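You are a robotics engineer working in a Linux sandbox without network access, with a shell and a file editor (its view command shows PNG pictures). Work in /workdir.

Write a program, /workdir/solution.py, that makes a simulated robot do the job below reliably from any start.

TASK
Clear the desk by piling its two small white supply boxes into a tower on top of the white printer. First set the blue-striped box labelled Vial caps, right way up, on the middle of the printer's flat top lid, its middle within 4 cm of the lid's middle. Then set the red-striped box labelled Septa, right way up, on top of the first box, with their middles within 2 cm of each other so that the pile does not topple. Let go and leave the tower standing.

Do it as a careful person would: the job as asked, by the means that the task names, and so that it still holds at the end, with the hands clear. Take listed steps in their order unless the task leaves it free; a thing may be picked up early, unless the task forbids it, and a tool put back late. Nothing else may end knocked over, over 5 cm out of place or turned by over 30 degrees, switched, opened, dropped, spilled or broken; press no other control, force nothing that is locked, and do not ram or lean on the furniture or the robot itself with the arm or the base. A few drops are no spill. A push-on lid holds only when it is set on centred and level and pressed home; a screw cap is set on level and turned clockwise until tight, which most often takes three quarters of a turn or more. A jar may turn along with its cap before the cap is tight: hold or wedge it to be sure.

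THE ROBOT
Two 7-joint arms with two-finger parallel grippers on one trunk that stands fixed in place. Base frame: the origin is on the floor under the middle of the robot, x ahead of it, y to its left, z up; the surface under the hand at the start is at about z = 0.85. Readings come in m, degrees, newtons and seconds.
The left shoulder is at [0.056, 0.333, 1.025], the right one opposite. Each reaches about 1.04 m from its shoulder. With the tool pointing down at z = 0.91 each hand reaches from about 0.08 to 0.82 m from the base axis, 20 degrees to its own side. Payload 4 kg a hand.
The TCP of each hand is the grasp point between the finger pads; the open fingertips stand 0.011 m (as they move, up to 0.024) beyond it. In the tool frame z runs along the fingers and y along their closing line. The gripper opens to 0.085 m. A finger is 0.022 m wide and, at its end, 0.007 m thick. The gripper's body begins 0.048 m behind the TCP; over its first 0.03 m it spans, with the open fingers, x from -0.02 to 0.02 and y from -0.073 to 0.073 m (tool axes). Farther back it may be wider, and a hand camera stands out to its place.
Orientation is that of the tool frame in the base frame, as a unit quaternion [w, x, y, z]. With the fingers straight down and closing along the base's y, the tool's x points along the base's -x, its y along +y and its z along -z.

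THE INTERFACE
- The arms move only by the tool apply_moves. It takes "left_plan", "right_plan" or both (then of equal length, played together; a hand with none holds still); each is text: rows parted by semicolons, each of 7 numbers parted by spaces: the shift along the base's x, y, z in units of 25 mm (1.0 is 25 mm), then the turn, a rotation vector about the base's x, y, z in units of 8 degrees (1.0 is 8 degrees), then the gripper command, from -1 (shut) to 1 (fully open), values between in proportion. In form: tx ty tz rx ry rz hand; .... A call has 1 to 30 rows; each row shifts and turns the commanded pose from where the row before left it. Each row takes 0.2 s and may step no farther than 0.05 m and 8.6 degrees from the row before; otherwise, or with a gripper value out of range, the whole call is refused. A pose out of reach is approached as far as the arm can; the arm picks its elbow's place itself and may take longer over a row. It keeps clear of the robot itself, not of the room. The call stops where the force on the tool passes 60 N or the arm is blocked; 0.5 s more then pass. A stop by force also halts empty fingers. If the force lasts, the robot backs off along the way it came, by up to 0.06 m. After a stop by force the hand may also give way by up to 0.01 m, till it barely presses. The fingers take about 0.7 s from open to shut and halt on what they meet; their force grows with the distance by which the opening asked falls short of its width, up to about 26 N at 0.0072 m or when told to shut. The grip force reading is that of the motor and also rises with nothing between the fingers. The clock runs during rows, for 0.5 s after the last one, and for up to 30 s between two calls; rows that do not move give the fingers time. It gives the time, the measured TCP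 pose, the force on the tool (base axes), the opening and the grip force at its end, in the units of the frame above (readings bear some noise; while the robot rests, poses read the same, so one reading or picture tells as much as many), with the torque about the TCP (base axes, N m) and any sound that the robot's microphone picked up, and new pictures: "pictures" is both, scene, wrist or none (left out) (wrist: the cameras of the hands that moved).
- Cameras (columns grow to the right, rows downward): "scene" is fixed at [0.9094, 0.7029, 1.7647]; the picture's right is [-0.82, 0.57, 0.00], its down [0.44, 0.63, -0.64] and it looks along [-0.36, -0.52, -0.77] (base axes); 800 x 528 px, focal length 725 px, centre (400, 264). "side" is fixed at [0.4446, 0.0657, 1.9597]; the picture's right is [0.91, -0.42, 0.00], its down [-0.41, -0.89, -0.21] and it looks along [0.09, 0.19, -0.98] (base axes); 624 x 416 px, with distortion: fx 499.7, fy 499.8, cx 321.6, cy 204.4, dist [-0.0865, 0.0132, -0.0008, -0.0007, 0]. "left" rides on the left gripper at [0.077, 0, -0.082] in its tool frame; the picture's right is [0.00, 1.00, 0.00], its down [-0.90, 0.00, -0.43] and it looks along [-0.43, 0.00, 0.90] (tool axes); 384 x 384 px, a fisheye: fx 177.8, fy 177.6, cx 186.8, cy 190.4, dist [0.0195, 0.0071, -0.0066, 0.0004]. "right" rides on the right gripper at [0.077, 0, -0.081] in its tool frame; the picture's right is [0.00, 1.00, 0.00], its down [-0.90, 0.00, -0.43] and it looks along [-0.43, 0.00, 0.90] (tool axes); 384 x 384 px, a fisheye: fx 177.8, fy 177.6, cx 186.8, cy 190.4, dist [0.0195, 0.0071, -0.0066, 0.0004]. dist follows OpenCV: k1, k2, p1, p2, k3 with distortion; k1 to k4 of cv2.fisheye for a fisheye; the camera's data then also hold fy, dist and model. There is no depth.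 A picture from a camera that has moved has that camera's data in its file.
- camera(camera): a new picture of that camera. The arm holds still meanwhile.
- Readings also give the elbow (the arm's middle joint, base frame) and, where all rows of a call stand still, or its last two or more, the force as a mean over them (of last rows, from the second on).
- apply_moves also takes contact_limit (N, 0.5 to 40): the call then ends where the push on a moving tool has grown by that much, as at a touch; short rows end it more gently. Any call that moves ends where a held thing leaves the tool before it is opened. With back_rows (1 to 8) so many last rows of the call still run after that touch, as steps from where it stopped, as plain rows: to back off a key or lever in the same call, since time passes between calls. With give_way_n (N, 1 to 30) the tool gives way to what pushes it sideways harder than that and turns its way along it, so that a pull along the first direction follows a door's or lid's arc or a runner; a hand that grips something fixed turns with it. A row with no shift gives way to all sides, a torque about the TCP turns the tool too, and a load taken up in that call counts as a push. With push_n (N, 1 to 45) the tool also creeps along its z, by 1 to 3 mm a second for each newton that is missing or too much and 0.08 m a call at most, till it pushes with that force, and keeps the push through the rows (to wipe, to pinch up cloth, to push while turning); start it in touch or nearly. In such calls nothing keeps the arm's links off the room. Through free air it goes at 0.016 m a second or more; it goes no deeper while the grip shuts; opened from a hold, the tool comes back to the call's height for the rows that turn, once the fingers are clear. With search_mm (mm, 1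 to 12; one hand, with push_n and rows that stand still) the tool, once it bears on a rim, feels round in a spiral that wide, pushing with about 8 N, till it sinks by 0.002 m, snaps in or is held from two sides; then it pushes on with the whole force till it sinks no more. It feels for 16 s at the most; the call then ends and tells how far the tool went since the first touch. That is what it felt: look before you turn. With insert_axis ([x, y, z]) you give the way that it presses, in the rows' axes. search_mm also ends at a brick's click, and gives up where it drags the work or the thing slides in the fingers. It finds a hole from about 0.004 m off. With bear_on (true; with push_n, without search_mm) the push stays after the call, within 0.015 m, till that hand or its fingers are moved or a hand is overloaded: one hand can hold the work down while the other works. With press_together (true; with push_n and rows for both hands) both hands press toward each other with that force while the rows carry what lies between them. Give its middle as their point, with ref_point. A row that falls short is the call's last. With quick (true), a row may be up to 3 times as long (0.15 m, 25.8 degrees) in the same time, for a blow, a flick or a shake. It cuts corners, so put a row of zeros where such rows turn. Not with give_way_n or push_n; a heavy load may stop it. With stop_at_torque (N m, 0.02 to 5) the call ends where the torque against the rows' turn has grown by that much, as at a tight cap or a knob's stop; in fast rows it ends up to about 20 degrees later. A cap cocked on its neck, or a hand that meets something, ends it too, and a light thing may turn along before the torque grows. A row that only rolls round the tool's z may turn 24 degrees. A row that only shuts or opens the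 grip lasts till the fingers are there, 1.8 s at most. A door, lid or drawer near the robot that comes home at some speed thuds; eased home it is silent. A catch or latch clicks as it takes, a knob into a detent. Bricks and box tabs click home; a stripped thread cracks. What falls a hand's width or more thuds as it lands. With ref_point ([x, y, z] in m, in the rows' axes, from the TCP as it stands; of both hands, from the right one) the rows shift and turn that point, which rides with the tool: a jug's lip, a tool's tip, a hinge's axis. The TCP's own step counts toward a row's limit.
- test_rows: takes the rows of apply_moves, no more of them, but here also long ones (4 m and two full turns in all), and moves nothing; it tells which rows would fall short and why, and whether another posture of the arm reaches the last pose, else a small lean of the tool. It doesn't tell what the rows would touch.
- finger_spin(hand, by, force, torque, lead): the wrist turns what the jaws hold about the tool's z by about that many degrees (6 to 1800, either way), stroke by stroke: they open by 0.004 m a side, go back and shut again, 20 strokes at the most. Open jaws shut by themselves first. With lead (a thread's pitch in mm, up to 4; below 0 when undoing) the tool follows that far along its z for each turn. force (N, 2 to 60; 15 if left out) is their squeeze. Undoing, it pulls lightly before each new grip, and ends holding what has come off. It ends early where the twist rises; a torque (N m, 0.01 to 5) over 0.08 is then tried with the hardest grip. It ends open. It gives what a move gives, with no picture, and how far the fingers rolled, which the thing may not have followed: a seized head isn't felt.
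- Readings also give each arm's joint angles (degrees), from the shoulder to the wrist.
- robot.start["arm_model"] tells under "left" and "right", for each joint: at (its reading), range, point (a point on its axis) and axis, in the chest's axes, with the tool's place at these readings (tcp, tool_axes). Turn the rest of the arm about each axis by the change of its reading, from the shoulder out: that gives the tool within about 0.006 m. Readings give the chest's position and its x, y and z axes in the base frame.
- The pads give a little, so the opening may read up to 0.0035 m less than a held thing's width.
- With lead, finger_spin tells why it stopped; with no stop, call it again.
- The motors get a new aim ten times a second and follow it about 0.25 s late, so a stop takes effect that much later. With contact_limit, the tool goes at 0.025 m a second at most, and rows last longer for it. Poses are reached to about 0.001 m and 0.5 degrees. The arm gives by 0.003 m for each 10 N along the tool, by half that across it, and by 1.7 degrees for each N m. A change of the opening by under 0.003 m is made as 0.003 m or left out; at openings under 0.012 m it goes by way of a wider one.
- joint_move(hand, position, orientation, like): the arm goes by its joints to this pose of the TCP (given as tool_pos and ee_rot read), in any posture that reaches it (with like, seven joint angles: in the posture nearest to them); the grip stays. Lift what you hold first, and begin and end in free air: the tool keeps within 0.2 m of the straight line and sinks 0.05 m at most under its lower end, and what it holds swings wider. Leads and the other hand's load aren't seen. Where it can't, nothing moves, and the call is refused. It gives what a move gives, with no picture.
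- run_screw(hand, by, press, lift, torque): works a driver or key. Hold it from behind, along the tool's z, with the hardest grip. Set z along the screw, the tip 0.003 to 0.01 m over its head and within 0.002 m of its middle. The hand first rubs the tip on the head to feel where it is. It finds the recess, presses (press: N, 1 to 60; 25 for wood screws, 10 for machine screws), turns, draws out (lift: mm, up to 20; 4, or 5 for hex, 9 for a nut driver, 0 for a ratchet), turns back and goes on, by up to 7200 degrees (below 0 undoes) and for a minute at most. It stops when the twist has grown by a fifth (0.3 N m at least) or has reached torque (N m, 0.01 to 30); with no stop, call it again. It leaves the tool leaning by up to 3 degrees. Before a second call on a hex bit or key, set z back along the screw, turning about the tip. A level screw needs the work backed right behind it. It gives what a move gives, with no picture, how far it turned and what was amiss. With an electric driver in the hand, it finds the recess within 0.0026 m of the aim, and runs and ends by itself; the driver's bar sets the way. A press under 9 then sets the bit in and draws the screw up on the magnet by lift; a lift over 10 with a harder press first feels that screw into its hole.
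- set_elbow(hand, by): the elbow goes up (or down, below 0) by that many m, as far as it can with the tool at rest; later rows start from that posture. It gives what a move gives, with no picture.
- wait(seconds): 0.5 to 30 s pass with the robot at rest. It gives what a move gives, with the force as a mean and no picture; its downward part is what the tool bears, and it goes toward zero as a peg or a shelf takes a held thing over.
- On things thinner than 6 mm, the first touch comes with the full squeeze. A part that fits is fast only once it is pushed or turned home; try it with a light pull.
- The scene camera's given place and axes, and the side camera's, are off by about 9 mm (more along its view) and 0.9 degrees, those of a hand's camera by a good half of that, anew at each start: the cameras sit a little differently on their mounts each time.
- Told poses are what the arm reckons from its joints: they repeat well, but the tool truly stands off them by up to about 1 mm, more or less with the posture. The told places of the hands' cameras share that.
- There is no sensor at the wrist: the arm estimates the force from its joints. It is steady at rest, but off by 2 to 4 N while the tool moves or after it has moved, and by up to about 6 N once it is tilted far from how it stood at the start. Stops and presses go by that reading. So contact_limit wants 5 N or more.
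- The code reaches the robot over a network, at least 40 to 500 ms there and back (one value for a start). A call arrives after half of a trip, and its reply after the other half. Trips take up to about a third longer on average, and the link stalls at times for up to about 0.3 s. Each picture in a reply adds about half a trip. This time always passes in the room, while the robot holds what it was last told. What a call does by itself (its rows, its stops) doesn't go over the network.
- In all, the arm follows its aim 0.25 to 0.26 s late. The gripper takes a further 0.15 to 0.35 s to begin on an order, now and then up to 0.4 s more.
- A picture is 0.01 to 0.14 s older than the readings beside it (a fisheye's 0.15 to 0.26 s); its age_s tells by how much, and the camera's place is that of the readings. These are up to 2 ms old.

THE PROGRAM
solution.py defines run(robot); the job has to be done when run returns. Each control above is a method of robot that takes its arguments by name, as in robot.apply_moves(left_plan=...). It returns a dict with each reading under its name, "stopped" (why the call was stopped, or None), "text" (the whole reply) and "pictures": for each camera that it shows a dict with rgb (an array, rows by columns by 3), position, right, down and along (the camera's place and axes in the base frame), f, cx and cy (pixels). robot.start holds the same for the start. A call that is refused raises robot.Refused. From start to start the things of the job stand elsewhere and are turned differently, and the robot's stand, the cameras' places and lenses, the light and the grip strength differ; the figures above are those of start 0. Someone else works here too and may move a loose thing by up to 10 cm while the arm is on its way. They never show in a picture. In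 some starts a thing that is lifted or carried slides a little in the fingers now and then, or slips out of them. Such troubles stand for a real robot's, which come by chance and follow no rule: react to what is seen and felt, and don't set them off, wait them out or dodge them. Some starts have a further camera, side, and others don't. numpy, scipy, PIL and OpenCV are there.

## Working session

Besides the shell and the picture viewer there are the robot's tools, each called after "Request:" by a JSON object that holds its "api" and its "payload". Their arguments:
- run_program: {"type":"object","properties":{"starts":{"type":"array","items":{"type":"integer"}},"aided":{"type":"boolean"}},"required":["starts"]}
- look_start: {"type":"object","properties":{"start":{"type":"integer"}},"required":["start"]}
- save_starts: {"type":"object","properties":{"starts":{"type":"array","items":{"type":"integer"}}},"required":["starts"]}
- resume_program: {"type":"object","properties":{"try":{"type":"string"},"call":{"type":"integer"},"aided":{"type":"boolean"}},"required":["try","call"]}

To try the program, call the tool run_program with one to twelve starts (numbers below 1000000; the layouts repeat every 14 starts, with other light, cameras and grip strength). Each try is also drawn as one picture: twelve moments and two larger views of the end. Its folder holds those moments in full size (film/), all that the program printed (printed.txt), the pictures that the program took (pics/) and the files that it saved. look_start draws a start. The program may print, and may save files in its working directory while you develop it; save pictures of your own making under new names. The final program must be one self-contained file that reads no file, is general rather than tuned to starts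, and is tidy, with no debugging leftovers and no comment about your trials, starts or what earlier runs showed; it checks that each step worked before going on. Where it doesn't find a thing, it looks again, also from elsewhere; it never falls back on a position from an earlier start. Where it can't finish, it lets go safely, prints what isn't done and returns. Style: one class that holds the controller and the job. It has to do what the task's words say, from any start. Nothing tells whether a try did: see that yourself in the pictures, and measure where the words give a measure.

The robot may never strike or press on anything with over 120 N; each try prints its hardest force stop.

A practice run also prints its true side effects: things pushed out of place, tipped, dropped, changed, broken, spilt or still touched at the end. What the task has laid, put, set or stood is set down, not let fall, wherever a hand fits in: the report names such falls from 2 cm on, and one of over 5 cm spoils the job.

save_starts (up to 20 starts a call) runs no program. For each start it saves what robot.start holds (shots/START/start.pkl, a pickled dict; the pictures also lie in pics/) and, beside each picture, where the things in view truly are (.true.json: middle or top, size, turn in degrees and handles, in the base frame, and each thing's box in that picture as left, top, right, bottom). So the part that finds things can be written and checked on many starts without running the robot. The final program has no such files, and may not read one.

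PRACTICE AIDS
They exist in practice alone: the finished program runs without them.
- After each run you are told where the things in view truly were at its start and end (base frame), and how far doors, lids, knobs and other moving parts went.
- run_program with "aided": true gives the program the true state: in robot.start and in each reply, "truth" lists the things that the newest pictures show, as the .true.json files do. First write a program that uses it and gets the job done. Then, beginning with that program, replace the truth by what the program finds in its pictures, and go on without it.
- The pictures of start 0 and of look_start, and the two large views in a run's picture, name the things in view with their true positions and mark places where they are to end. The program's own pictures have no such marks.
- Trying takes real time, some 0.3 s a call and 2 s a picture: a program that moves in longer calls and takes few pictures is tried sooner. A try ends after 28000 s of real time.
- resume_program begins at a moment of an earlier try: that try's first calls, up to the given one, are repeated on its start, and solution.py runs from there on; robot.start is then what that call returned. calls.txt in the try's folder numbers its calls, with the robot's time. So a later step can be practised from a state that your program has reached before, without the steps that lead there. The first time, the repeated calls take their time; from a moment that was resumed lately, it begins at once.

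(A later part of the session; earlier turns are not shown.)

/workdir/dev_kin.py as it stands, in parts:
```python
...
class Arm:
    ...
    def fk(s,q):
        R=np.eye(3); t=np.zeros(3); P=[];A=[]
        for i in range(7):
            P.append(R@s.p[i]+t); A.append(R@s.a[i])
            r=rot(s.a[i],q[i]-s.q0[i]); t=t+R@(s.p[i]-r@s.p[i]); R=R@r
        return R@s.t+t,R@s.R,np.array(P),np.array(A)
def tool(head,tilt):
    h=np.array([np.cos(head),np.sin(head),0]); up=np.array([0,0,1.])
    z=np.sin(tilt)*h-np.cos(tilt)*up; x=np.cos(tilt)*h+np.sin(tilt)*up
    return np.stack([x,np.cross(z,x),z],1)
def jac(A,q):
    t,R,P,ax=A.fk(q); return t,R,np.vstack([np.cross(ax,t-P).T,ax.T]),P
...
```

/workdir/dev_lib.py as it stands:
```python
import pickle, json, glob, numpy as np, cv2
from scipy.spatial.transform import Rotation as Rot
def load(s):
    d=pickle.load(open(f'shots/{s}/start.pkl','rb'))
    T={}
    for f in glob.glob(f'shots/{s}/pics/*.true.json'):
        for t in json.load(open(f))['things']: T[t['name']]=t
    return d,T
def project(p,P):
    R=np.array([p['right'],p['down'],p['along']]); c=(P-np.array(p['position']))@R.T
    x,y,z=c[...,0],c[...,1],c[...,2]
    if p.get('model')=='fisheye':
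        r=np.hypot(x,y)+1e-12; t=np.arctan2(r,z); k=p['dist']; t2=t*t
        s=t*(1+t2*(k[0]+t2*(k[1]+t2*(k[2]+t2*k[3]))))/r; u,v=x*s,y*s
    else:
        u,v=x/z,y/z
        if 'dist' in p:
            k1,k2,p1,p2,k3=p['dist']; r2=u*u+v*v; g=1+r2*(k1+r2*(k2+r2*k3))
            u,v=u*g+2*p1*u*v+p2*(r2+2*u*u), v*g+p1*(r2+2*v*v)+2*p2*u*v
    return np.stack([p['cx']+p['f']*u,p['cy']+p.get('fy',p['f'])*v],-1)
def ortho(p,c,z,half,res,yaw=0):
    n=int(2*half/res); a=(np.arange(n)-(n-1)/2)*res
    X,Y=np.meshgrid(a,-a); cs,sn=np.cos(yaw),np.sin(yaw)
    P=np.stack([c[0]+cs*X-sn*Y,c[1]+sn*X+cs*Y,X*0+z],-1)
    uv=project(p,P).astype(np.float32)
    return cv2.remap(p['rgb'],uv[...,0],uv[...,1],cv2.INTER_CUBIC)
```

```bash
cd /workdir; cat > dev_feas.py <<'E'
from dev_lib import *
from dev_kin import *
import sys
np.set_printoptions(precision=0,suppress=True,linewidth=160)
d,_=load(0); A=Arm(d,'left')
def ik(q,p,R):
    q=q.copy()
    for k in range(60):
        t,Rr,J,P=jac(A,q); e=np.r_[p-t,Rot.from_matrix(R@Rr.T).as_rotvec()]
        if np.abs(e).max()<1e-4: return q
        dq=J.T@np.linalg.solve(J@J.T+1e-4*np.eye(6),e); q+=dq*min(1,0.3/np.abs(dq).max())
    return None
def trace(q,W,tilt):
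    Q=[q]
    for a,b in zip(W,W[1:]):
        n=int(max(np.linalg.norm(b[:3]-a[:3])/0.02,abs(b[3]-a[3])/0.08))+1
        for i in range(1,n+1):
            w=a+(b-a)*i/n; q=ik(q,w[:3],tool(w[3],tilt))
            if q is None: return None
            Q.append(q)
    return np.array(Q)
for s in range(14):
    d,T=load(s); c=np.array(T['printer top']['top'])
    tilt=np.radians(np.interp(c[0],[0.8,0.96],[35,55]))
    for n,zz in [('vial cap box',0),('septa box',0.05)]:
        t=T[n]; b=np.array(t['centre']); out=[]
        place=np.r_[c[0]-0.025,c[1],c[2]+zz+0.03,0]; hov=place+[0,0,0.03,0]; gate=hov+[-0.22,0,0,0]
        for k in range(0,360,180 if zz==0 else 90):
          for wrap in (0,):
            h=np.radians((t['yaw']+k+180)%360-180)
            g=np.r_[b[:2]-0.015*np.array([np.cos(h),np.sin(h)]),0.88,h]; best=None
            for sw in (-60,-40,-20,0,20,40,60):
                q=ik(np.radians([-sw*0.8,30,-sw,70,sw*.5,30,0]),gate[:3],tool(0,tilt))
                if q is None: continue
                Q1=trace(q,[gate,hov,place],tilt); Q2=trace(q,[gate,g+[0,0,0.08,0],g],tilt)
                if Q1 is None or Q2 is None: continue
                Q=np.vstack([Q1,Q2]); m=np.degrees(np.minimum(Q-A.lim[:,0],A.lim[:,1]-Q).min(0)); step=np.degrees(max(np.abs(np.diff(Q2,axis=0)).max(),np.abs(np.diff(Q1,axis=0)).max()))
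                ez=min(A.fk(x)[2][3][2] for x in Q[::3])
                sc=min(m.min(),15)-max(0,step-10)-abs(sw)*0.02
                if best is None or sc>best[0]: best=(sc,f'h{np.degrees(h):.0f} sw{sw} m{m.min():.0f}(j{m.argmin()+1}) st{step:.0f} ez{ez:.2f}')
            out.append(best[1] if best else f'h{np.degrees(h):.0f} none')
        print(s,n[:5],f'{np.degrees(tilt):.0f}',' | '.join(out),flush=True)
E
time python3 dev_feas.py
```

```text
0 vial  42 h120 sw40 m17(j7) st10 ez1.35 | h-60 sw60 m18(j4) st14 ez1.19
0 septa 42 h-176 sw0 m10(j6) st13 ez1.28 | h-86 sw60 m27(j4) st11 ez1.22 | h4 sw60 m-7(j4) st12 ez1.34 | h94 sw-60 m33(j6) st10 ez1.16
1 vial  48 h-176 sw-20 m-9(j6) st17 ez1.22 | h4 sw40 m-2(j4) st11 ez1.33
1 septa 48 h-68 sw60 m16(j4) st10 ez1.20 | h22 sw60 m-3(j4) st9 ez1.32 | h112 sw-60 m18(j6) st12 ez1.10 | h-158 sw0 m10(j6) st15 ez1.26
2 vial  36 h58 sw40 m-8(j4) st29 ez1.36 | h-122 sw20 m14(j7) st15 ez1.31
2 septa 36 h158 sw-40 m21(j7) st12 ez1.36 | h-112 sw0 m21(j7) st10 ez1.38 | h-22 sw40 m-20(j4) st30 ez1.36 | h68 sw40 m15(j4) st10 ez1.36
3 vial  42 h-177 sw20 m9(j6) st16 ez1.27 | h3 sw20 m-21(j4) st17 ez1.36
3 septa 42 h-101 sw60 m35(j4) st9 ez1.20 | h-11 sw20 m-6(j4) st17 ez1.36 | h79 sw-60 m38(j6) st10 ez1.17 | h169 sw0 m-0(j6) st12 ez1.26
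4 vial  54 h-101 sw60 m14(j6) st15 ez1.03 | h79 sw-60 m36(j4) st11 ez1.05
4 septa 54 h-83 sw60 m33(j4) st10 ez1.07 | h7 sw60 m-1(j4) st10 ez1.30 | h97 sw-60 m14(j6) st10 ez1.05 | h-173 sw-40 m-17(j6) st14 ez1.16
5 vial  48 h-145 sw-20 m3(j6) st16 ez1.22 | h35 sw60 m4(j4) st9 ez1.32
5 septa 48 h-180 sw-20 m2(j6) st14 ez1.25 | h-90 sw60 m28(j4) st10 ez1.16 | h0 sw40 m-9(j4) st9 ez1.33 | h90 sw-60 m27(j6) st10 ez1.12
6 vial  54 h155 sw60 m-0(j6) st15 ez1.18 | h-25 sw20 m13(j4) st11 ez1.24
6 septa 54 h14 sw-20 m-9(j4) st10 ez1.31 | h104 sw-60 m19(j6) st12 ez1.06 | h-166 sw-40 m-10(j6) st14 ez1.19 | h-76 sw60 m32(j4) st10 ez1.09
7 vial  48 h171 sw40 m3(j6) st11 ez1.25 | h-9 sw60 m-2(j4) st12 ez1.32
7 septa 48 h-140 sw60 m24(j6) st10 ez1.09 | h-50 sw60 m-10(j4) st12 ez1.32 | h40 sw-40 m17(j4) st10 ez1.26 | h130 sw20 m8(j6) st14 ez1.29
8 vial  48 h28 sw60 m-15(j4) st12 ez1.32 | h-152 sw-40 m5(j6) st16 ez1.27
8 septa 48 h177 sw60 m-24(j6) st11 ez1.17 | h-93 sw60 m37(j4) st9 ez1.11 | h-3 sw60 m-3(j4) st11 ez1.32 | h87 sw-60 m29(j6) st10 ez1.11
9 vial  48 h-85 sw60 m31(j4) st13 ez1.08 | h95 sw-40 m34(j4) st10 ez1.15
9 septa 48 h82 sw-60 m38(j4) st10 ez1.11 | h172 sw40 m-6(j6) st12 ez1.26 | h-98 sw60 m35(j4) st10 ez1.12 | h-8 sw-60 m-17(j4) st19 ez1.32
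10 vial  48 h146 sw-40 m22(j6) st10 ez1.14 | h-34 sw60 m18(j4) st12 ez1.16
10 septa 48 h103 sw-60 m15(j6) st9 ez1.11 | h-167 sw0 m-11(j6) st14 ez1.17 | h-77 sw60 m34(j4) st10 ez1.17 | h13 sw40 m6(j4) st9 ez1.33
11 vial  42 h-83 sw60 m30(j4) st12 ez1.17 | h97 sw-60 m34(j4) st9 ez1.16
11 septa 42 h139 sw0 m10(j6) st12 ez1.28 | h-131 sw60 m27(j6) st10 ez1.15 | h-41 sw60 m-2(j4) st9 ez1.34 | h49 sw-60 m22(j4) st10 ez1.27
12 vial  48 h-111 sw0 m17(j6) st17 ez1.21 | h69 sw60 m11(j4) st12 ez1.32
12 septa 48 h72 sw-60 m29(j4) st13 ez1.16 | h162 sw40 m1(j6) st13 ez1.26 | h-108 sw60 m36(j6) st10 ez1.09 | h-18 sw40 m-17(j4) st15 ez1.33
13 vial  42 h62 sw40 m-2(j4) st9 ez1.35 | h-118 sw60 m14(j6) st13 ez1.12
13 septa 42 h-9 sw60 m-7(j4) st12 ez1.33 | h81 sw-60 m37(j6) st11 ez1.16 | h171 sw0 m1(j6) st12 ez1.28 | h-99 sw60 m33(j4) st10 ez1.20
real	0m15.069s
user	0m15.056s
sys	0m0.116s
```

```bash
cd /workdir; cat > solution.py <<'E'
import pickle
import numpy as np
from scipy.spatial.transform import Rotation

UP = np.array([0.0, 0.0, 1.0])
SIZE = {"vial": np.array([0.09, 0.07, 0.05]), "septa": np.array([0.07, 0.07, 0.045])}
LID_HEIGHT = 0.178
HAND = np.array(
    [[x, s * y, z, r] for s in (-1, 1) for x, y, z, r in [
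        (-0.006, 0.046, 0.006, 0.007), (0.006, 0.046, 0.006, 0.007), (0, 0.047, -0.014, 0.011),
        (0, 0.051, -0.036, 0.014), (0, 0.054, -0.062, 0.021), (0, 0.025, -0.072, 0.022),
        (0.06, 0.03, -0.16, 0.04)]]
    + [[0.08, 0, -0.09, 0.035], [0, 0, -0.11, 0.044], [0, 0, -0.16, 0.055], [0, 0, -0.21, 0.065],
       [0, 0, -0.26, 0.075]])


def wrap(a):
    return (a + np.pi) % (2 * np.pi) - np.pi


def ahead(heading):
    return np.stack([np.cos(heading), np.sin(heading), 0 * heading], -1)


def about_z(a):
    return Rotation.from_rotvec(a * UP).as_matrix()


def tool_axes(stance):
    h, lean = ahead(stance[..., 3]), stance[..., 4:5]
    z = np.sin(lean) * h - np.cos(lean) * UP
    x = np.cos(lean) * h + np.sin(lean) * UP
    return np.stack([x, np.cross(z, x), z], -1)


def raised(stance, by):
    return stance + np.array([0, 0, by, 0, 0])


def between(way, step, turn):
    out = []
    for a, b in zip(way, way[1:]):
        d = b - a
        n = int(max(np.linalg.norm(d[:3]) / step, np.linalg.norm(d[3:]) / np.radians(turn))) + 1
        out += [a + d * i / n for i in range(1, n + 1)]
    return np.array(out)


class Job:
    def __init__(self, robot):
        self.robot, self.now = robot, robot.start
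        m = robot.start["arm_model"]["left"]
        axes, origin = np.array(robot.start["chest axes"]).T, np.array(robot.start["chest position"])
        self.q0, self.limits = np.radians(m["at"]), np.radians(m["range"])
        self.points = np.array(m["point"]) @ axes.T + origin
        self.axes = np.array(m["axis"]) @ axes.T
        self.axes /= np.linalg.norm(self.axes, axis=1)[:, None]
        self.tcp0, self.tool0 = axes @ m["tcp"] + origin, axes @ np.array(m["tool_axes"]).T
        self.desk, self.grip, self.stance = 0.85, 1.0, None
        self.log = [("start", robot.start)]
        self.boxes = {}
        self.truth(robot.start)

    def truth(self, r):
        for t in r.get("truth", []):
            n = {"vial cap box": "vial", "septa box": "septa"}.get(t["name"])
            if n:
                self.boxes[n] = np.array([*t["centre"], np.radians(t["yaw"])])
                print("   truth", n, t["centre"], t["yaw"], t["tilt"])
            if t["name"] == "printer top":
                self.printer = np.array([*t["top"], 0.0])

    def look(self, tag):
        r = self.robot.camera(camera="left")
        self.log.append((tag, {**self.now, **r}))
        print(tag, self.now["left_tool_pos"], self.now["left_width"], self.now["left_grasp_force"], self.now["left_force"])
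        self.truth(r)

    def forward(self, q):
        R, t = np.tile(np.eye(3), (len(q), 1, 1)), np.zeros((len(q), 3))
        points, axes = [], []
        for p, a, angle in zip(self.points, self.axes, (q - self.q0).T):
            points.append(R @ p + t)
            axes.append(R @ a)
            R = R @ Rotation.from_rotvec(angle[:, None] * a).as_matrix()
            t = points[-1] - R @ p
        return R @ self.tcp0 + t, R @ self.tool0, np.stack(points, 1), np.stack(axes, 1)

    def solve(self, q, stance, rounds):
        aim = tool_axes(stance)
        for _ in range(rounds):
            tcp, R, points, axes = self.forward(q)
            err = np.hstack([stance[:3] - tcp, Rotation.from_matrix(aim @ R.transpose(0, 2, 1)).as_rotvec()])
            Jt = np.concatenate([np.cross(axes, tcp[:, None] - points), axes], 2)
            dq = (Jt @ np.linalg.solve(Jt.transpose(0, 2, 1) @ Jt + 2e-5 * np.eye(6), err[..., None]))[..., 0]
            q = q + dq / np.maximum(1, np.abs(dq).max(1, keepdims=True) / 0.35)
        return q, np.abs(err).max(1) < 0.002

    def postures(self, stance):
        s = np.arange(-60, 61, 15.0)
        seeds = np.stack([-0.8 * s, 30 + 0 * s, -s, 70 + 0 * s, 0.5 * s, 30 + 0 * s, 0 * s], 1)
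        q, ok = self.solve(np.radians(seeds), stance, 25)
        return q[ok]

    def obstacles(self, but):
        R, p = about_z(self.printer[3]), self.printer[:3]
        solids = [((0, 0, -0.1), (0.135, 0.17, 0.1)), ((-0.21, 0, -0.18), (0.1, 0.115, 0.035)),
                  ((0.2, 0.72, 0), (0.27, 0.5, 0.6)), ((0.15, -0.85, 0), (0.35, 0.5, 0.2)),
                  ((0, 0, -LID_HEIGHT - 0.5), (2, 2, 0.5))]
        out = [(p + R @ c, R, np.array(h)) for c, h in solids]
        out.append((np.array([0, 0, 1.2]), np.eye(3), np.array([0.05, 0.05, 0.6])))
        return out + [(b[:3], about_z(b[3]), SIZE[n] / 2) for n, b in self.boxes.items() if n != but]

    def clearance(self, q, solids):
        tcp, R, points, _ = self.forward(q)
        share = np.linspace(0, 1, 5)[:, None]
        links = [points[:, a, None] * (1 - share) + points[:, b, None] * share for a, b in ((2, 3), (3, 5))]
        centres = np.concatenate([tcp[:, None] + HAND[:, :3] @ R.transpose(0, 2, 1)] + links, 1)
        radii = np.r_[HAND[:, 3], np.full(10, 0.085)]
        gaps = [np.linalg.norm(np.maximum(np.abs((centres - c) @ A) - h, 0), axis=2) - radii for c, A, h in solids]
        return np.min(gaps, axis=(0, 2)), points[:, 3, 2]

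    def rate(self, q, way, solids):
        """Follow the way from each posture; give the end postures and a mark for each (below 0: unfit)."""
        track, ok = [q], np.ones(len(q), bool)
        for stance in between(way, 0.03, 7):
            q, reached = self.solve(q, stance, 3)
            track.append(q)
            ok &= reached
        track = np.array(track)
        room = np.degrees(np.minimum(track - self.limits[:, 0], self.limits[:, 1] - track).min((0, 2)))
        jerk = np.degrees(np.abs(np.diff(track, axis=0)).max((0, 2)))
        gap, elbow = (v.reshape(len(track), -1).min(0) for v in self.clearance(track.reshape(-1, 7), solids))
        mark = np.min([(room - 7) / 15, (28 - jerk) / 10, (gap - 0.002) / 0.008, (elbow - 1.05) / 0.2], 0)
        return q, np.where(ok, mark, -9)

    def grasp(self, name, box, heading, lean):
        length, _, height = SIZE[name]
        sink = 0.016
        back = max(0.0, length / 2 - (0.029 - sink * np.cos(lean)) / max(np.sin(lean), 0.1))
        return np.r_[box[:3] - back * ahead(heading) + (height / 2 - sink) * UP, heading, lean]

    def headings(self, name, box):
        sides = 4 if SIZE[name][0] == SIZE[name][1] else 2
        return wrap(box[3] + np.arange(sides) * 2 * np.pi / sides)

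    def lean(self):
        d = self.printer[:3] + 0.12 * UP - self.points[1]
        for lean in np.radians(np.arange(35, 66, 1.0)):
            if np.hypot(np.hypot(*d[:2]) - 0.03 - 0.31 * np.sin(lean), d[2] + 0.31 * np.cos(lean)) < 0.70:
                break
        return lean

    def gate(self):
        d = self.printer[:3] - self.points[1]
        heading = np.arctan2(d[1], d[0])
        return np.r_[self.printer[:3] - 0.25 * ahead(heading) + 0.12 * UP, heading, self.lean()]

    def plan_fetch(self, name, box):
        gate, solids, best = self.gate(), self.obstacles(name), (-9, None, None)
        starts = self.postures(gate)
        _, onward = self.rate(starts, [gate, gate + np.r_[0.23 * ahead(gate[3]), 0, 0]], solids)
        for heading in self.headings(name, box):
            grasp = self.grasp(name, box, heading, gate[4])
            _, marks = self.rate(starts, [gate, raised(grasp, 0.08), grasp], solids)
            marks = np.minimum(marks, onward + 0.3)
            if marks.max() > best[0]:
                best = marks.max(), starts[marks.argmax()], grasp
        return best

    def plan_turn(self, name, box):
        gate, solids, best = self.gate(), self.obstacles(name), (-9,)
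        starts = self.postures(gate)
        for aim in np.radians([90, 115, 65]):
            d = box[:3] - self.points[1]
            turn = wrap(2 * (np.arctan2(d[1], d[0]) + aim - box[3])) / 2
            after = box + [0, 0, 0, turn]
            later = self.plan_fetch(name, after)[0]
            for heading in self.headings(name, box):
                grasp = self.grasp(name, box, heading, np.radians(10))
                rest = self.grasp(name, after, heading + turn, np.radians(10))
                _, marks = self.rate(starts, [gate, raised(grasp, 0.08), grasp, raised(grasp, 0.06), raised(rest, 0.06), rest, raised(rest, 0.15)], solids)
                marks = np.minimum(marks, later)
                if marks.max() > best[0]:
                    best = marks.max(), starts[marks.argmax()], grasp, rest
        return best

    def pose(self, hand="left"):
        return np.array(self.now[hand + "_tool_pos"]), Rotation.from_quat(self.now[hand + "_ee_rot"], scalar_first=True).as_matrix()

    def rows(self, stances):
        p, R = self.pose()
        rows = []
        for s in stances:
            A = tool_axes(s)
            turn = Rotation.from_matrix(A @ R.T).as_rotvec(degrees=True)
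            rows.append(" ".join(f"{v:.4f}" for v in [*(s[:3] - p) / 0.025, *turn / 8, self.grip]))
            p, R = s[:3], A
        return ";".join(rows)

    def here(self):
        p, R = self.pose()
        heading = np.arctan2(R[0, 1], -R[1, 1])
        heading = self.stance[3] + wrap(heading - self.stance[3])
        return np.r_[p, heading, np.arctan2(R[2, 0], -R[2, 2])]

    def move(self, *way, step=0.03, turn=6, **guard):
        stances = between([self.here(), *way], step, turn)
        for i in range(0, len(stances), 30):
            self.now = self.robot.apply_moves(left_plan=self.rows(stances[i:i + 30]), **guard)
            self.stance = stances[i:i + 30][-1]
            if self.now["stopped"]:
                print("STOPPED", self.now["stopped"], self.now["left_tool_pos"], self.now["left_force"])
                return False
        print("  move err", np.round((self.here() - way[-1]) * [1000, 1000, 1000, 57.3, 57.3], 1), self.now["left_joint angles"], self.now["clock"])
        return True

    def fingers(self, grip):
        self.grip = grip
        self.now = self.robot.apply_moves(left_plan=f"0 0 0 0 0 0 {grip}")

    def take_posture(self, stance, q):
        self.now = self.robot.joint_move(hand="left", position=stance[:3].tolist(), orientation=Rotation.from_matrix(tool_axes(stance)).as_quat(scalar_first=True).tolist(), like=np.degrees(q).tolist())
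        self.stance = stance
        print("  posture", np.degrees(q).round(1), self.now["left_joint angles"], self.now["stopped"], self.now["clock"])

    def pick(self, name, grasp):
        self.move(raised(grasp, 0.08))
        self.look("above " + name)
        grasp = self.grasp(name, self.boxes[name], grasp[3] + wrap(2 * (self.boxes[name][3] - grasp[3]) * 2) / 4, grasp[4])
        self.move(raised(grasp, 0.045))
        self.look("near " + name)
        self.move(grasp, step=0.005, contact_limit=10)
        self.look("around " + name)
        self.fingers(-1)
        self.look("gripped " + name)
        self.move(raised(grasp, 0.06), step=0.015)
        self.look("lifted " + name)
        return grasp

    def put(self, name, rest):
        self.move(raised(rest, 0.008), step=0.01)
        self.look("low " + name)
        self.move(raised(rest, -0.008), step=0.001, contact_limit=6)
        print("touch at", self.here()[2] - rest[2])
        self.look("down " + name)
        self.fingers(1)
        self.look("opened " + name)

    def run(self):
        self.now = self.robot.apply_moves(right_plan=";".join(["%.4f %.4f %.4f 0 0 0 1" % tuple((np.array([0.4, -0.25, 1.2]) - self.pose("right")[0]) / 0.025 / 10)] * 10))
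        gate = self.gate()
        print("gate", gate)
        q = self.postures(gate)
        self.take_posture(gate, q[len(q) // 2])
        self.look("gate")
        self.move(gate + [-0.05, 0, 0.12, 0, -0.1])
        self.look("high gate")
        self.move(np.array([0.5, 0.35, 1.15, 0, 0]))
        self.look("survey")
        for name in SIZE:
            mark, q, grasp = self.plan_fetch(name, self.boxes[name])
            print("fetch", name, mark, grasp)
            if mark < 0.2:
                mark, q, grasp, rest = self.plan_turn(name, self.boxes[name])
                print("turn", mark, grasp, rest)
                self.take_posture(gate, q)
                self.pick(name, grasp)
                self.move(raised(rest, 0.06))
                self.put(name, rest)
                self.move(raised(rest, 0.15))
                self.look("turned")
                mark, q, grasp = self.plan_fetch(name, self.boxes[name])
                print("fetch", name, mark, grasp)
            self.take_posture(gate, q)
            grasp = self.pick(name, grasp)
            self.move(raised(grasp, 0.08), gate, step=0.025)
            self.look("carried " + name)
            base = self.printer[:3] - [0.01, 0, 0] if name == "vial" else self.boxes["vial"][:3] + 0.025 * UP
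            rest = self.grasp(name, base + SIZE[name][2] / 2 * UP, gate[3], gate[4])
            self.move(np.r_[rest[:2] - [0.08, 0], gate[2:]], step=0.025)
            self.look("before " + name)
            self.move(np.r_[rest[:2], gate[2:]], step=0.025)
            self.look("over " + name)
            self.put(name, rest)
            self.move(rest + [-0.04, 0, 0.04, 0, 0], step=0.01)
            self.look("off " + name)
            self.move(gate + [0.1, 0, 0.04, 0, 0])
            self.look("back " + name)
            self.move(gate)
            self.look("gate " + name)


def run(robot):
    job = Job(robot)
    try:
        job.run()
    finally:
        pickle.dump(job.log, open("log.pkl", "wb"))
E
cat > t1.py <<'E'
from dev_lib import *
import solution as S, types, time
np.set_printoptions(precision=3,suppress=True)
for s in range(14):
    d,T=load(s); d['truth']=list(T.values())
    import io,contextlib
    with contextlib.redirect_stdout(io.StringIO()): j=S.Job(types.SimpleNamespace(start=d))
    for n in S.SIZE:
        t=time.time(); m,q,g=j.plan_fetch(n,j.boxes[n]); print(s,n,round(m,2),np.degrees(g[3:]).round(),np.degrees(q).round(),round(time.time()-t,2))
        if m<0.2:
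            t=time.time(); m,q,g,r=j.plan_turn(n,j.boxes[n]); print('    turn',m,np.degrees(g[3:]),np.degrees(r[3:]),time.time()-t)
        j.boxes[n]=j.printer+[0,0,0.025,0]
E
python3 t1.py
```

```text
0 vial 1.37 [120.  36.] [ 2.  8. -3. 90.  0. 46.  0.] 0.04
0 septa 1.3 [-86.  36.] [-34.  12. -47.  89.  16.  47. -12.] 0.07
1 vial -0.41 [ 4. 43.] [-39.  17. -53.  90.  28.  38. -21.] 0.05
    turn 1.4190354473232312 [ 4. 10.] [-58.505  10.   ] 0.35654783248901367
1 septa 1.03 [112.  43.] [-12.  11. -16.  91.   6.  35.  -4.] 0.08
2 vial 0.58 [-122.   35.] [-51.   3. -50.  96.   4.  47.  -3.] 0.05
2 septa 1.18 [-112.   35.] [-35.   2. -33.  96.   2.  47.  -1.] 0.08
3 vial 0.26 [-177.   36.] [-23.  10. -33.  90.   9.  46.  -7.] 0.05
3 septa 1.39 [-101.   36.] [-23.  10. -33.  90.   9.  46.  -7.] 0.08
4 vial 1.14 [79. 51.] [-26.  19. -42.  91.  37.  27. -29.] 0.04
4 septa 1.1 [-83.  51.] [ 36.  17.  43.  93. -34.  26.  29.] 0.08
5 vial -0.02 [35. 43.] [-35.  17. -53.  90.  29.  39. -22.] 0.05
    turn 1.2952164311412329 [-145.   10.] [-88.392  10.   ] 0.3230149745941162
5 septa 1.27 [-90.  43.] [ 25.  11.  26.  92. -12.  36.  10.] 0.08
6 vial 0.43 [-25.  52.] [-30.  18. -41.  92.  36.  24. -29.] 0.05
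6 septa 0.88 [104.  52.] [-24.  17. -32.  93.  28.  23. -22.] 0.08
7 vial -0.06 [171.  44.] [-10.  11. -17.  92.   6.  34.  -5.] 0.05
    turn 1.3443341608573562 [171.  10.] [108.228  10.   ] 0.35206127166748047
7 septa 1.2 [-140.   44.] [13. 10. 11. 92. -6. 34.  6.] 0.08
8 vial 0.06 [-152.   44.] [14. 10. 12. 92. -6. 34.  5.] 0.05
    turn 1.168235745758612 [-152.   10.] [-79.996  10.   ] 0.35614490509033203
8 septa 1.34 [-93.  44.] [ 46.  13.  53.  93. -26.  36.  22.] 0.08
9 vial 1.21 [95. 44.] [-19.  12. -29.  91.  14.  34. -12.] 0.04
9 septa 1.11 [-98.  44.] [ 26.  11.  26.  93. -11.  34.   9.] 0.08
10 vial 1.24 [146.  44.] [ -9.  11. -17.  92.   7.  34.  -5.] 0.05
10 septa 1.31 [-77.  44.] [ 46.  13.  52.  93. -26.  36.  22.] 0.07
11 vial 1.38 [97. 36.] [-11.   8. -18.  90.   4.  46.  -3.] 0.04
11 septa 1.39 [-131.   36.] [15.  7. 12. 91. -4. 46.  3.] 0.07
12 vial 0.83 [-111.   43.] [-12.  11. -16.  91.   6.  35.  -4.] 0.04
12 septa 1.15 [-108.   43.] [11. 10. 12. 92. -6. 35.  6.] 0.08
13 vial 1.13 [-118.   36.] [-23.  10. -33.  90.   9.  46.  -7.] 0.04
13 septa 1.39 [-99.  36.] [-23.  10. -33.  90.   9.  46.  -7.] 0.08
```

Request:
{"api": "run_program", "payload": {"starts": [4,1,0], "aided": true}}

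```text
start 4: the program ran to its end; ended at 118 s after 65 calls; force stops 0; side effects: none; picture: runs/003_start4/film.png
truly, at the start (base frame, m): vial cap box middle [0.543, 0.391, 0.875], turned -101.0 degrees; printer top top [0.955, 0.262, 1.028], turned -90.0 degrees; septa box middle [0.491, 0.202, 0.872], turned -83.0 degrees
truly, at the end (base frame, m): vial cap box middle [0.944, 0.263, 1.053], turned 175.0 degrees; printer top top [0.955, 0.262, 1.028], turned -90.0 degrees; septa box middle [0.946, 0.263, 1.1], turned -4.0 degrees; printer lid middle [0.94, 0.262, 1.014], turned to -0.0 degrees (shut 0.0, open 100.0); printer test key middle [0.89, 0.119, 1.03], slid to -0.0 (shut 0.0, open 0.002); paper stack middle [0.81, 0.262, 0.861], turned -90.0 degrees; printer power switch middle [0.829, 0.119, 0.914], turned to 36.0 degrees (shut 0.0, open 36.0); printer middle [0.848, 0.262, 0.939], turned -90.0 degrees; computer mouse middle [0.675, 0.537, 0.872], turned -85.0 degrees; mouse mat middle [0.695, 0.52, 0.851], turned -92.0 degrees; tablet jar cap middle [0.76, -0.07, 0.917], turned -85.0 degrees; tablet jar middle [0.76, -0.07, 0.886], turned -85.0 degrees
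truly, parts that move: printer lid turns from 0 (shut) to 100 (open) degrees: -0 at the start, -0 to -0 on the way, -0 at the end; printer test key slides from 0 (shut) to 2 (open) mm: -0 at the start, -0 to -0 on the way, -0 at the end; printer power switch turns from 0 (shut) to 36 (open) degrees: 36 at the start, 36 to 36 on the way, 36 at the end; instrument bench seventh top drawer slides from 0 (shut) to 380 (open) mm: 0 at the start, 0 to 0 on the way, 0 at the end; keyboard print key slides from 0 (shut) to 2 (open) mm: -0 at the start, -0 to -0 on the way, -0 at the end; instrument bench seventh medium drawer slides from 0 (shut) to 380 (open) mm: 0 at the start, 0 to 0 on the way, 0 at the end
th septa [0.492, 0.202, 0.872] -83.0 0
  move err [-1.1  0.1 -1.1 -0.  -0.1] [-22.7, 32.6, -8.0, 109.9, -54.4, 61.9, 136.4] 89.0
lifted septa [0.4886, 0.2127, 0.9374] 0.0683 29.6 [-1.0, 0.6, 0.4]
   truth vial [0.944, 0.263, 1.053] 175.0 0
   truth septa [0.491, 0.201, 0.931] -83.0 1
  move err [-0.   0.2 -0.1 -0.4 -0. ] [31.5, 15.9, 36.7, 93.0, -31.4, 25.5, 26.5] 94.0
carried septa [0.7057, 0.281, 1.1479] 0.0683 29.4 [-1.0, 0.8, 1.4]
   truth vial [0.944, 0.263, 1.053] 175.0 0
   truth septa [0.718, 0.28, 1.143] -5.0 1
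  move err [ 0.6 -0.8 -0.4  0.   0.2] [22.2, 37.4, 36.2, 60.7, -37.5, 38.4, 21.6] 97.0
before septa [0.854, 0.263, 1.1476] 0.0683 28.9 [0.0, 1.7, 0.6]
   truth vial [0.944, 0.263, 1.053] 175.0 0
   truth septa [0.866, 0.263, 1.137] -4.0 1
  move err [-0.5  0.8  0.9  0.4  0.2] [13.6, 51.6, 37.0, 31.7, -37.7, 51.1, 11.5] 99.6
over septa [0.9329, 0.2646, 1.1489] 0.0683 29.2 [0.5, 0.7, 1.2]
   truth vial [0.944, 0.263, 1.053] 175.0 0
   truth septa [0.945, 0.264, 1.138] -4.0 1
  move err [-0.8 -1.3 -0.5 -0.1 -0.1] [14.5, 51.2, 34.6, 38.8, -38.6, 45.2, 15.2] 102.2
low septa [0.9326, 0.2625, 1.1145] 0.0683 29.5 [0.1, 0.2, 1.9]
   truth vial [0.944, 0.263, 1.053] 175.0 0
   truth septa [0.945, 0.262, 1.104] -4.0 1
STOPPED stopped in row 12 (left hand): the force on the tool changed by as much as was asked; the commanded pose now lies on the row's line, as far along as the tool got [0.9334, 0.2644, 1.1108] [0.2, -0.3, 3.5]
touch at 0.0038000000000002476
down septa [0.9334, 0.2644, 1.1108] 0.0683 29.6 [0.2, -0.3, 3.5]
   truth vial [0.944, 0.263, 1.053] 175.0 0
   truth septa [0.946, 0.264, 1.101] -4.0 0
opened septa [0.9338, 0.2642, 1.11] 0.0851 0.0 [-0.6, 0.8, 2.0]
   truth vial [0.944, 0.263, 1.053] 175.0 0
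   truth septa [0.946, 0.263, 1.1] -4.0 0
  move err [ 0.  -1.   0.1  0.1 -0.1] [17.8, 43.8, 34.7, 48.1, -36.3, 43.8, 17.1] 111.7
off septa [0.8934, 0.2628, 1.1471] 0.0851 0.1 [0.4, 0.3, 1.2]
   truth vial [0.944, 0.263, 1.053] 175.0 0
   truth septa [0.946, 0.263, 1.1] -4.0 0
  move err [-0.1 -0.3  0.1 -0.   0.1] [22.4, 29.0, 34.6, 66.8, -32.7, 39.6, 21.2] 114.6
back septa [0.8056, 0.2805, 1.1881] 0.0851 0.1 [-0.4, 0.0, 2.2]
   truth vial [0.944, 0.263, 1.053] 175.0 0
   truth septa [0.946, 0.263, 1.1] -4.0 0
  move err [-0.3  1.3 -0.2 -0.1 -0. ] [31.7, 15.8, 36.5, 93.0, -29.4, 25.1, 24.8] 117.4
gate septa [0.7054, 0.2821, 1.1478] 0.0851 0.0 [0.2, 1.5, 1.5]
   truth vial [0.944, 0.263, 1.053] 175.0 0
   truth septa [0.946, 0.263, 1.1] -4.0 0

start 1: the program ran to its end; ended at 115 s after 85 calls; force stops 0; side effects: septa box broken; picture: runs/003_start1/film.png
truly, at the start (base frame, m): vial cap box middle [0.399, 0.543, 0.875], turned -176.0 degrees; printer top top [0.905, 0.312, 1.028], turned -90.0 degrees; septa box middle [0.424, 0.262, 0.872], turned -68.0 degrees
truly, at the end (base frame, m): vial cap box middle [0.895, 0.312, 1.053], turned -2.0 degrees; printer top top [0.905, 0.312, 1.028], turned -90.0 degrees; septa box middle [0.897, 0.313, 1.1], turned 178.0 degrees; printer test key middle [0.84, 0.169, 1.03], slid to -0.0 (shut 0.0, open 0.002); printer lid middle [0.89, 0.312, 1.014], turned to -0.0 degrees (shut 0.0, open 100.0); printer power switch middle [0.779, 0.169, 0.914], turned to 36.0 degrees (shut 0.0, open 36.0); paper stack middle [0.76, 0.312, 0.861], turned -90.0 degrees; toner cartridge middle [0.9, 0.312, 0.971], turned -90.0 degrees; printer middle [0.798, 0.312, 0.939], turned -90.0 degrees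; mouse mat middle [0.645, 0.57, 0.851], turned -92.0 degrees; computer mouse middle [0.625, 0.587, 0.872], turned -85.0 degrees; crimp vial cap middle [0.67, -0.384, 0.926], turned -90.0 degrees; headspace vial middle [0.67, -0.288, 0.892], turned -90.0 degrees; tablet jar cap middle [0.71, -0.02, 0.917], turned -85.0 degrees; headspace vial middle [0.67, -0.336, 0.892], turned -90.0 degrees; counting dish middle [0.655, -0.2, 0.859], turned -90.0 degrees
truly, parts that move: printer test key slides from 0 (shut) to 2 (open) mm: -0 at the start, -0 to -0 on the way, -0 at the end; printer lid turns from 0 (shut) to 100 (open) degrees: -0 at the start, -0 to -0 on the way, -0 at the end; printer power switch turns from 0 (shut) to 36 (open) degrees: 36 at the start, 36 to 36 on the way, 36 at the end; keyboard print key slides from 0 (shut) to 2 (open) mm: -0 at the start, -0 to -0 on the way, -0 at the end; keyboard stop key slides from 0 (shut) to 2 (open) mm: -0 at the start, -0 to -0 on the way, -0 at the end; keyboard run key slides from 0 (shut) to 2 (open) mm: -0 at the start, -0 to -0 on the way, -0 at the end; instrument bench seventh medium drawer slides from 0 (shut) to 380 (open) mm: 0 at the start, 0 to 0 on the way, 0 at the end
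 [0.424, 0.263, 0.872] -68.0 0
  move err [-0.   0.   0.2 -0.3 -0.2] [47.3, 41.0, 26.8, 87.3, 12.7, 86.0, -137.9] 93.5
lifted septa [0.4276, 0.2531, 0.9387] 0.0635 35.4 [-1.2, -0.4, -0.5]
   truth vial [0.896, 0.312, 1.053] -2.0 0
   truth septa [0.423, 0.264, 0.931] -69.0 0
  move err [ 0.6  0.8 -1.   0.4  0.1] [-9.4, 11.1, -12.5, 91.1, 5.1, 35.0, -3.7] 98.5
carried septa [0.6557, 0.3198, 1.147] 0.0635 36.1 [-5.5, -2.1, -0.5]
   truth vial [0.896, 0.312, 1.053] -2.0 0
   truth septa [0.667, 0.319, 1.14] 179.0 0
  move err [-0.6 -0.6 -0.2 -0.1  0.1] [-3.7, 32.1, -9.8, 59.9, 8.3, 45.4, -4.3] 100.6
before septa [0.8058, 0.3117, 1.1478] 0.0635 35.3 [-4.5, -1.3, -2.4]
   truth vial [0.896, 0.312, 1.053] -2.0 0
   truth septa [0.817, 0.311, 1.141] 178.0 0
  move err [ 0.3 -0.7  0.9 -0.1  0.1] [-1.4, 47.4, -9.0, 31.3, 8.0, 58.6, -1.9] 102.1
over septa [0.8867, 0.3116, 1.1489] 0.0635 35.5 [-3.8, -0.1, -2.7]
   truth vial [0.896, 0.312, 1.053] -2.0 0
   truth septa [0.899, 0.311, 1.142] 178.0 0
  move err [-0.5  0.7 -0.9 -0.1 -0.3] [-1.9, 46.4, -8.9, 39.4, 8.2, 51.9, -2.5] 103.8
low septa [0.8859, 0.313, 1.1141] 0.0635 35.7 [-3.2, 0.1, -1.3]
   truth vial [0.896, 0.312, 1.053] -2.0 0
   truth septa [0.897, 0.312, 1.107] 178.0 0
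STOPPED stopped in row 16 (left hand): the force on the tool changed by as much as was asked; the commanded pose now lies on the row's line, as far along as the tool got [0.8857, 0.3134, 1.1077] [-3.1, 0.0, 0.2]
touch at 0.000700000000000145
down septa [0.8857, 0.3134, 1.1077] 0.0635 35.8 [-3.1, 0.0, 0.2]
   truth vial [0.895, 0.312, 1.053] -2.0 0
   truth septa [0.897, 0.313, 1.1] 178.0 0
opened septa [0.8857, 0.3134, 1.1065] 0.0851 0.1 [-3.0, -0.8, -1.5]
   truth vial [0.895, 0.312, 1.053] -2.0 0
   truth septa [0.897, 0.313, 1.1] 178.0 0
  move err [ 0.1  0.2  1.7 -0.   0.2] [-2.7, 38.9, -9.2, 47.7, 7.8, 50.7, -3.1] 111.2
off septa [0.8465, 0.3125, 1.1487] 0.0851 0.1 [-3.2, -1.3, -3.2]
   truth vial [0.895, 0.312, 1.053] -2.0 0
   truth septa [0.897, 0.313, 1.1] 178.0 0
  move err [-0.5 -0.8 -1.1  0.4  0.1] [-5.0, 24.2, -9.8, 65.5, 6.7, 47.6, -3.7] 112.9
back septa [0.7546, 0.3182, 1.1869] 0.0851 0.0 [-4.0, 0.3, -2.4]
   truth vial [0.895, 0.312, 1.053] -2.0 0
   truth septa [0.897, 0.313, 1.1] 178.0 0
  move err [-0.5  0.1  0.6 -0.  -0.1] [-8.8, 11.0, -11.4, 90.8, 3.5, 35.6, -2.0] 114.5
gate septa [0.6546, 0.3191, 1.1486] 0.0851 0.1 [-1.2, -2.1, -1.4]
   truth vial [0.895, 0.312, 1.053] -2.0 0
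   truth septa [0.897, 0.313, 1.1] 178.0 0

start 0: the program ran to its end; ended at 105 s after 65 calls; force stops 0; side effects: none; picture: runs/003_start0/film.png
truly, at the start (base frame, m): vial cap box middle [0.337, 0.416, 0.875], turned 120.0 degrees; printer top top [0.855, 0.262, 1.028], turned -90.0 degrees; septa box middle [0.427, 0.237, 0.872], turned -176.0 degrees; tablet jar cap middle [0.66, -0.07, 0.917], turned -85.0 degrees; tablet jar middle [0.66, -0.07, 0.886], turned -85.0 degrees; printer test key middle [0.79, 0.119, 1.03], slid to -0.0 (shut 0.0, open 0.002); printer power switch middle [0.729, 0.119, 0.914], turned to 36.0 degrees (shut 0.0, open 36.0); bottle-top dispenser piston middle [0.82, -0.19, 1.143], slid to -0.0 (shut 0.0, open 0.02); computer mouse middle [0.575, 0.537, 0.872], turned -85.0 degrees
truly, at the end (base frame, m): vial cap box middle [0.844, 0.255, 1.053], turned -5.0 degrees; printer top top [0.855, 0.262, 1.028], turned -90.0 degrees; septa box middle [0.428, 0.236, 0.872], turned -176.0 degrees; printer lid middle [0.84, 0.262, 1.014], turned to -0.0 degrees (shut 0.0, open 100.0); printer test key middle [0.79, 0.119, 1.03], slid to -0.0 (shut 0.0, open 0.002); paper stack middle [0.71, 0.262, 0.861], turned -90.0 degrees; printer power switch middle [0.729, 0.119, 0.914], turned to 36.0 degrees (shut 0.0, open 36.0); printer middle [0.748, 0.262, 0.939], turned -90.0 degrees; computer mouse middle [0.575, 0.537, 0.872], turned -85.0 degrees; mouse mat middle [0.595, 0.52, 0.851], turned -92.0 degrees; headspace vial middle [0.62, -0.338, 0.892], turned -90.0 degrees; crimp vial cap middle [0.62, -0.434, 0.926], turned -90.0 degrees; counting dish middle [0.605, -0.25, 0.859], turned -90.0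 degrees; headspace vial middle [0.62, -0.386, 0.892], turned -90.0 degrees; tablet jar cap middle [0.66, -0.07, 0.917], turned -85.0 degrees; crimp vial middle [0.62, -0.434, 0.89], turned -90.0 degrees
truly, parts that move: printer test key slides from 0 (shut) to 2 (open) mm: -0 at the start, -0 to -0 on the way, -0 at the end; printer power switch turns from 0 (shut) to 36 (open) degrees: 36 at the start, 36 to 36 on the way, 36 at the end; bottle-top dispenser piston slides from 0 (shut) to 20 (open) mm: -0 at the start, -0 to -0 on the way, -0 at the end; printer lid turns from 0 (shut) to 100 (open) degrees: -0 at the start, -0 to -0 on the way, -0 at the end; keyboard print key slides from 0 (shut) to 2 (open) mm: -0 at the start, -0 to -0 on the way, -0 at the end; keyboard stop key slides from 0 (shut) to 2 (open) mm: -0 at the start, -0 to -0 on the way, -0 at the end
  -0.2] [-61.6, 42.5, -72.1, 114.2, 6.2, 45.1, 78.9] 78.9
lifted septa [0.4264, 0.2452, 0.9382] 0.0672 2.1 [0.4, -0.9, -1.6]
   truth vial [0.845, 0.262, 1.053] -5.0 0
   truth septa [0.428, 0.236, 0.872] -176.0 0
STOPPED stopped in row 1 (left hand): the held thing left the tool; the commanded pose is now the measured one [0.4259, 0.2449, 0.9433] [0.2, -0.1, -1.7]
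carried septa [0.4259, 0.2449, 0.9433] 0.0 18.4 [0.2, -0.1, -1.7]
   truth vial [0.845, 0.262, 1.053] -5.0 0
   truth septa [0.428, 0.236, 0.872] -176.0 0
  move err [-0.3 -0.4  0.3  0.2 -0.2] [-5.6, 30.9, -22.5, 59.0, 17.5, 56.6, -10.3] 84.9
before septa [0.757, 0.2623, 1.1483] 0.0 18.8 [0.0, -1.2, 0.2]
   truth vial [0.845, 0.262, 1.053] -5.0 0
   truth septa [0.428, 0.236, 0.872] -176.0 0
  move err [ 0.5  0.5 -0.   0.2 -0.2] [-0.7, 45.6, -20.5, 31.7, 18.4, 68.4, -5.6] 87.1
over septa [0.8378, 0.2632, 1.148] 0.0 18.5 [-0.6, -0.3, 1.1]
   truth vial [0.845, 0.262, 1.053] -5.0 0
   truth septa [0.428, 0.236, 0.872] -176.0 0
  move err [-0.2 -0.4  0.1 -0.1  0.1] [-2.2, 44.0, -20.5, 41.5, 18.3, 60.2, -6.9] 89.2
low septa [0.8371, 0.2623, 1.1151] 0.0 18.8 [0.6, 1.1, 1.7]
   truth vial [0.845, 0.262, 1.053] -5.0 0
   truth septa [0.428, 0.236, 0.872] -176.0 0
STOPPED stopped in row 17 (left hand): the force on the tool changed by as much as was asked; the commanded pose now lies on the row's line, as far along as the tool got [0.8373, 0.2624, 1.1035] [1.5, -1.0, 4.5]
touch at -0.0034999999999998366
down septa [0.8373, 0.2624, 1.1035] 0.0 15.9 [1.5, -1.0, 4.5]
   truth vial [0.845, 0.262, 1.053] -5.0 0
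   truth septa [0.428, 0.236, 0.872] -176.0 0
opened septa [0.8372, 0.2626, 1.1028] 0.0853 0.1 [1.7, -1.7, 2.4]
   truth vial [0.844, 0.255, 1.053] -5.0 0
   truth septa [0.428, 0.236, 0.872] -176.0 0
  move err [ 0.4 -0.7  0.1 -0.2  0.1] [-3.3, 37.2, -20.7, 48.1, 17.2, 60.6, -7.8] 99.5
off septa [0.7977, 0.262, 1.1471] 0.0853 0.0 [1.4, 0.2, 0.5]
   truth vial [0.844, 0.255, 1.053] -5.0 0
   truth septa [0.428, 0.236, 0.872] -176.0 0
  move err [0.  0.6 0.6 0.2 0.1] [-10.1, 22.8, -22.9, 64.4, 12.4, 58.4, -6.5] 101.8
back septa [0.706, 0.2848, 1.1886] 0.0853 0.1 [0.7, -0.9, 1.5]
   truth vial [0.844, 0.255, 1.053] -5.0 0
   truth septa [0.428, 0.236, 0.872] -176.0 0
  move err [-0.5 -0.  -0.6  0.2  0.3] [-15.9, 8.6, -24.1, 90.3, 6.4, 45.7, -5.0] 104.1
gate septa [0.6055, 0.2842, 1.1474] 0.0853 0.2 [1.4, -0.9, 0.5]
   truth vial [0.844, 0.255, 1.053] -5.0 0
   truth septa [0.428, 0.236, 0.872] -176.0 0
```

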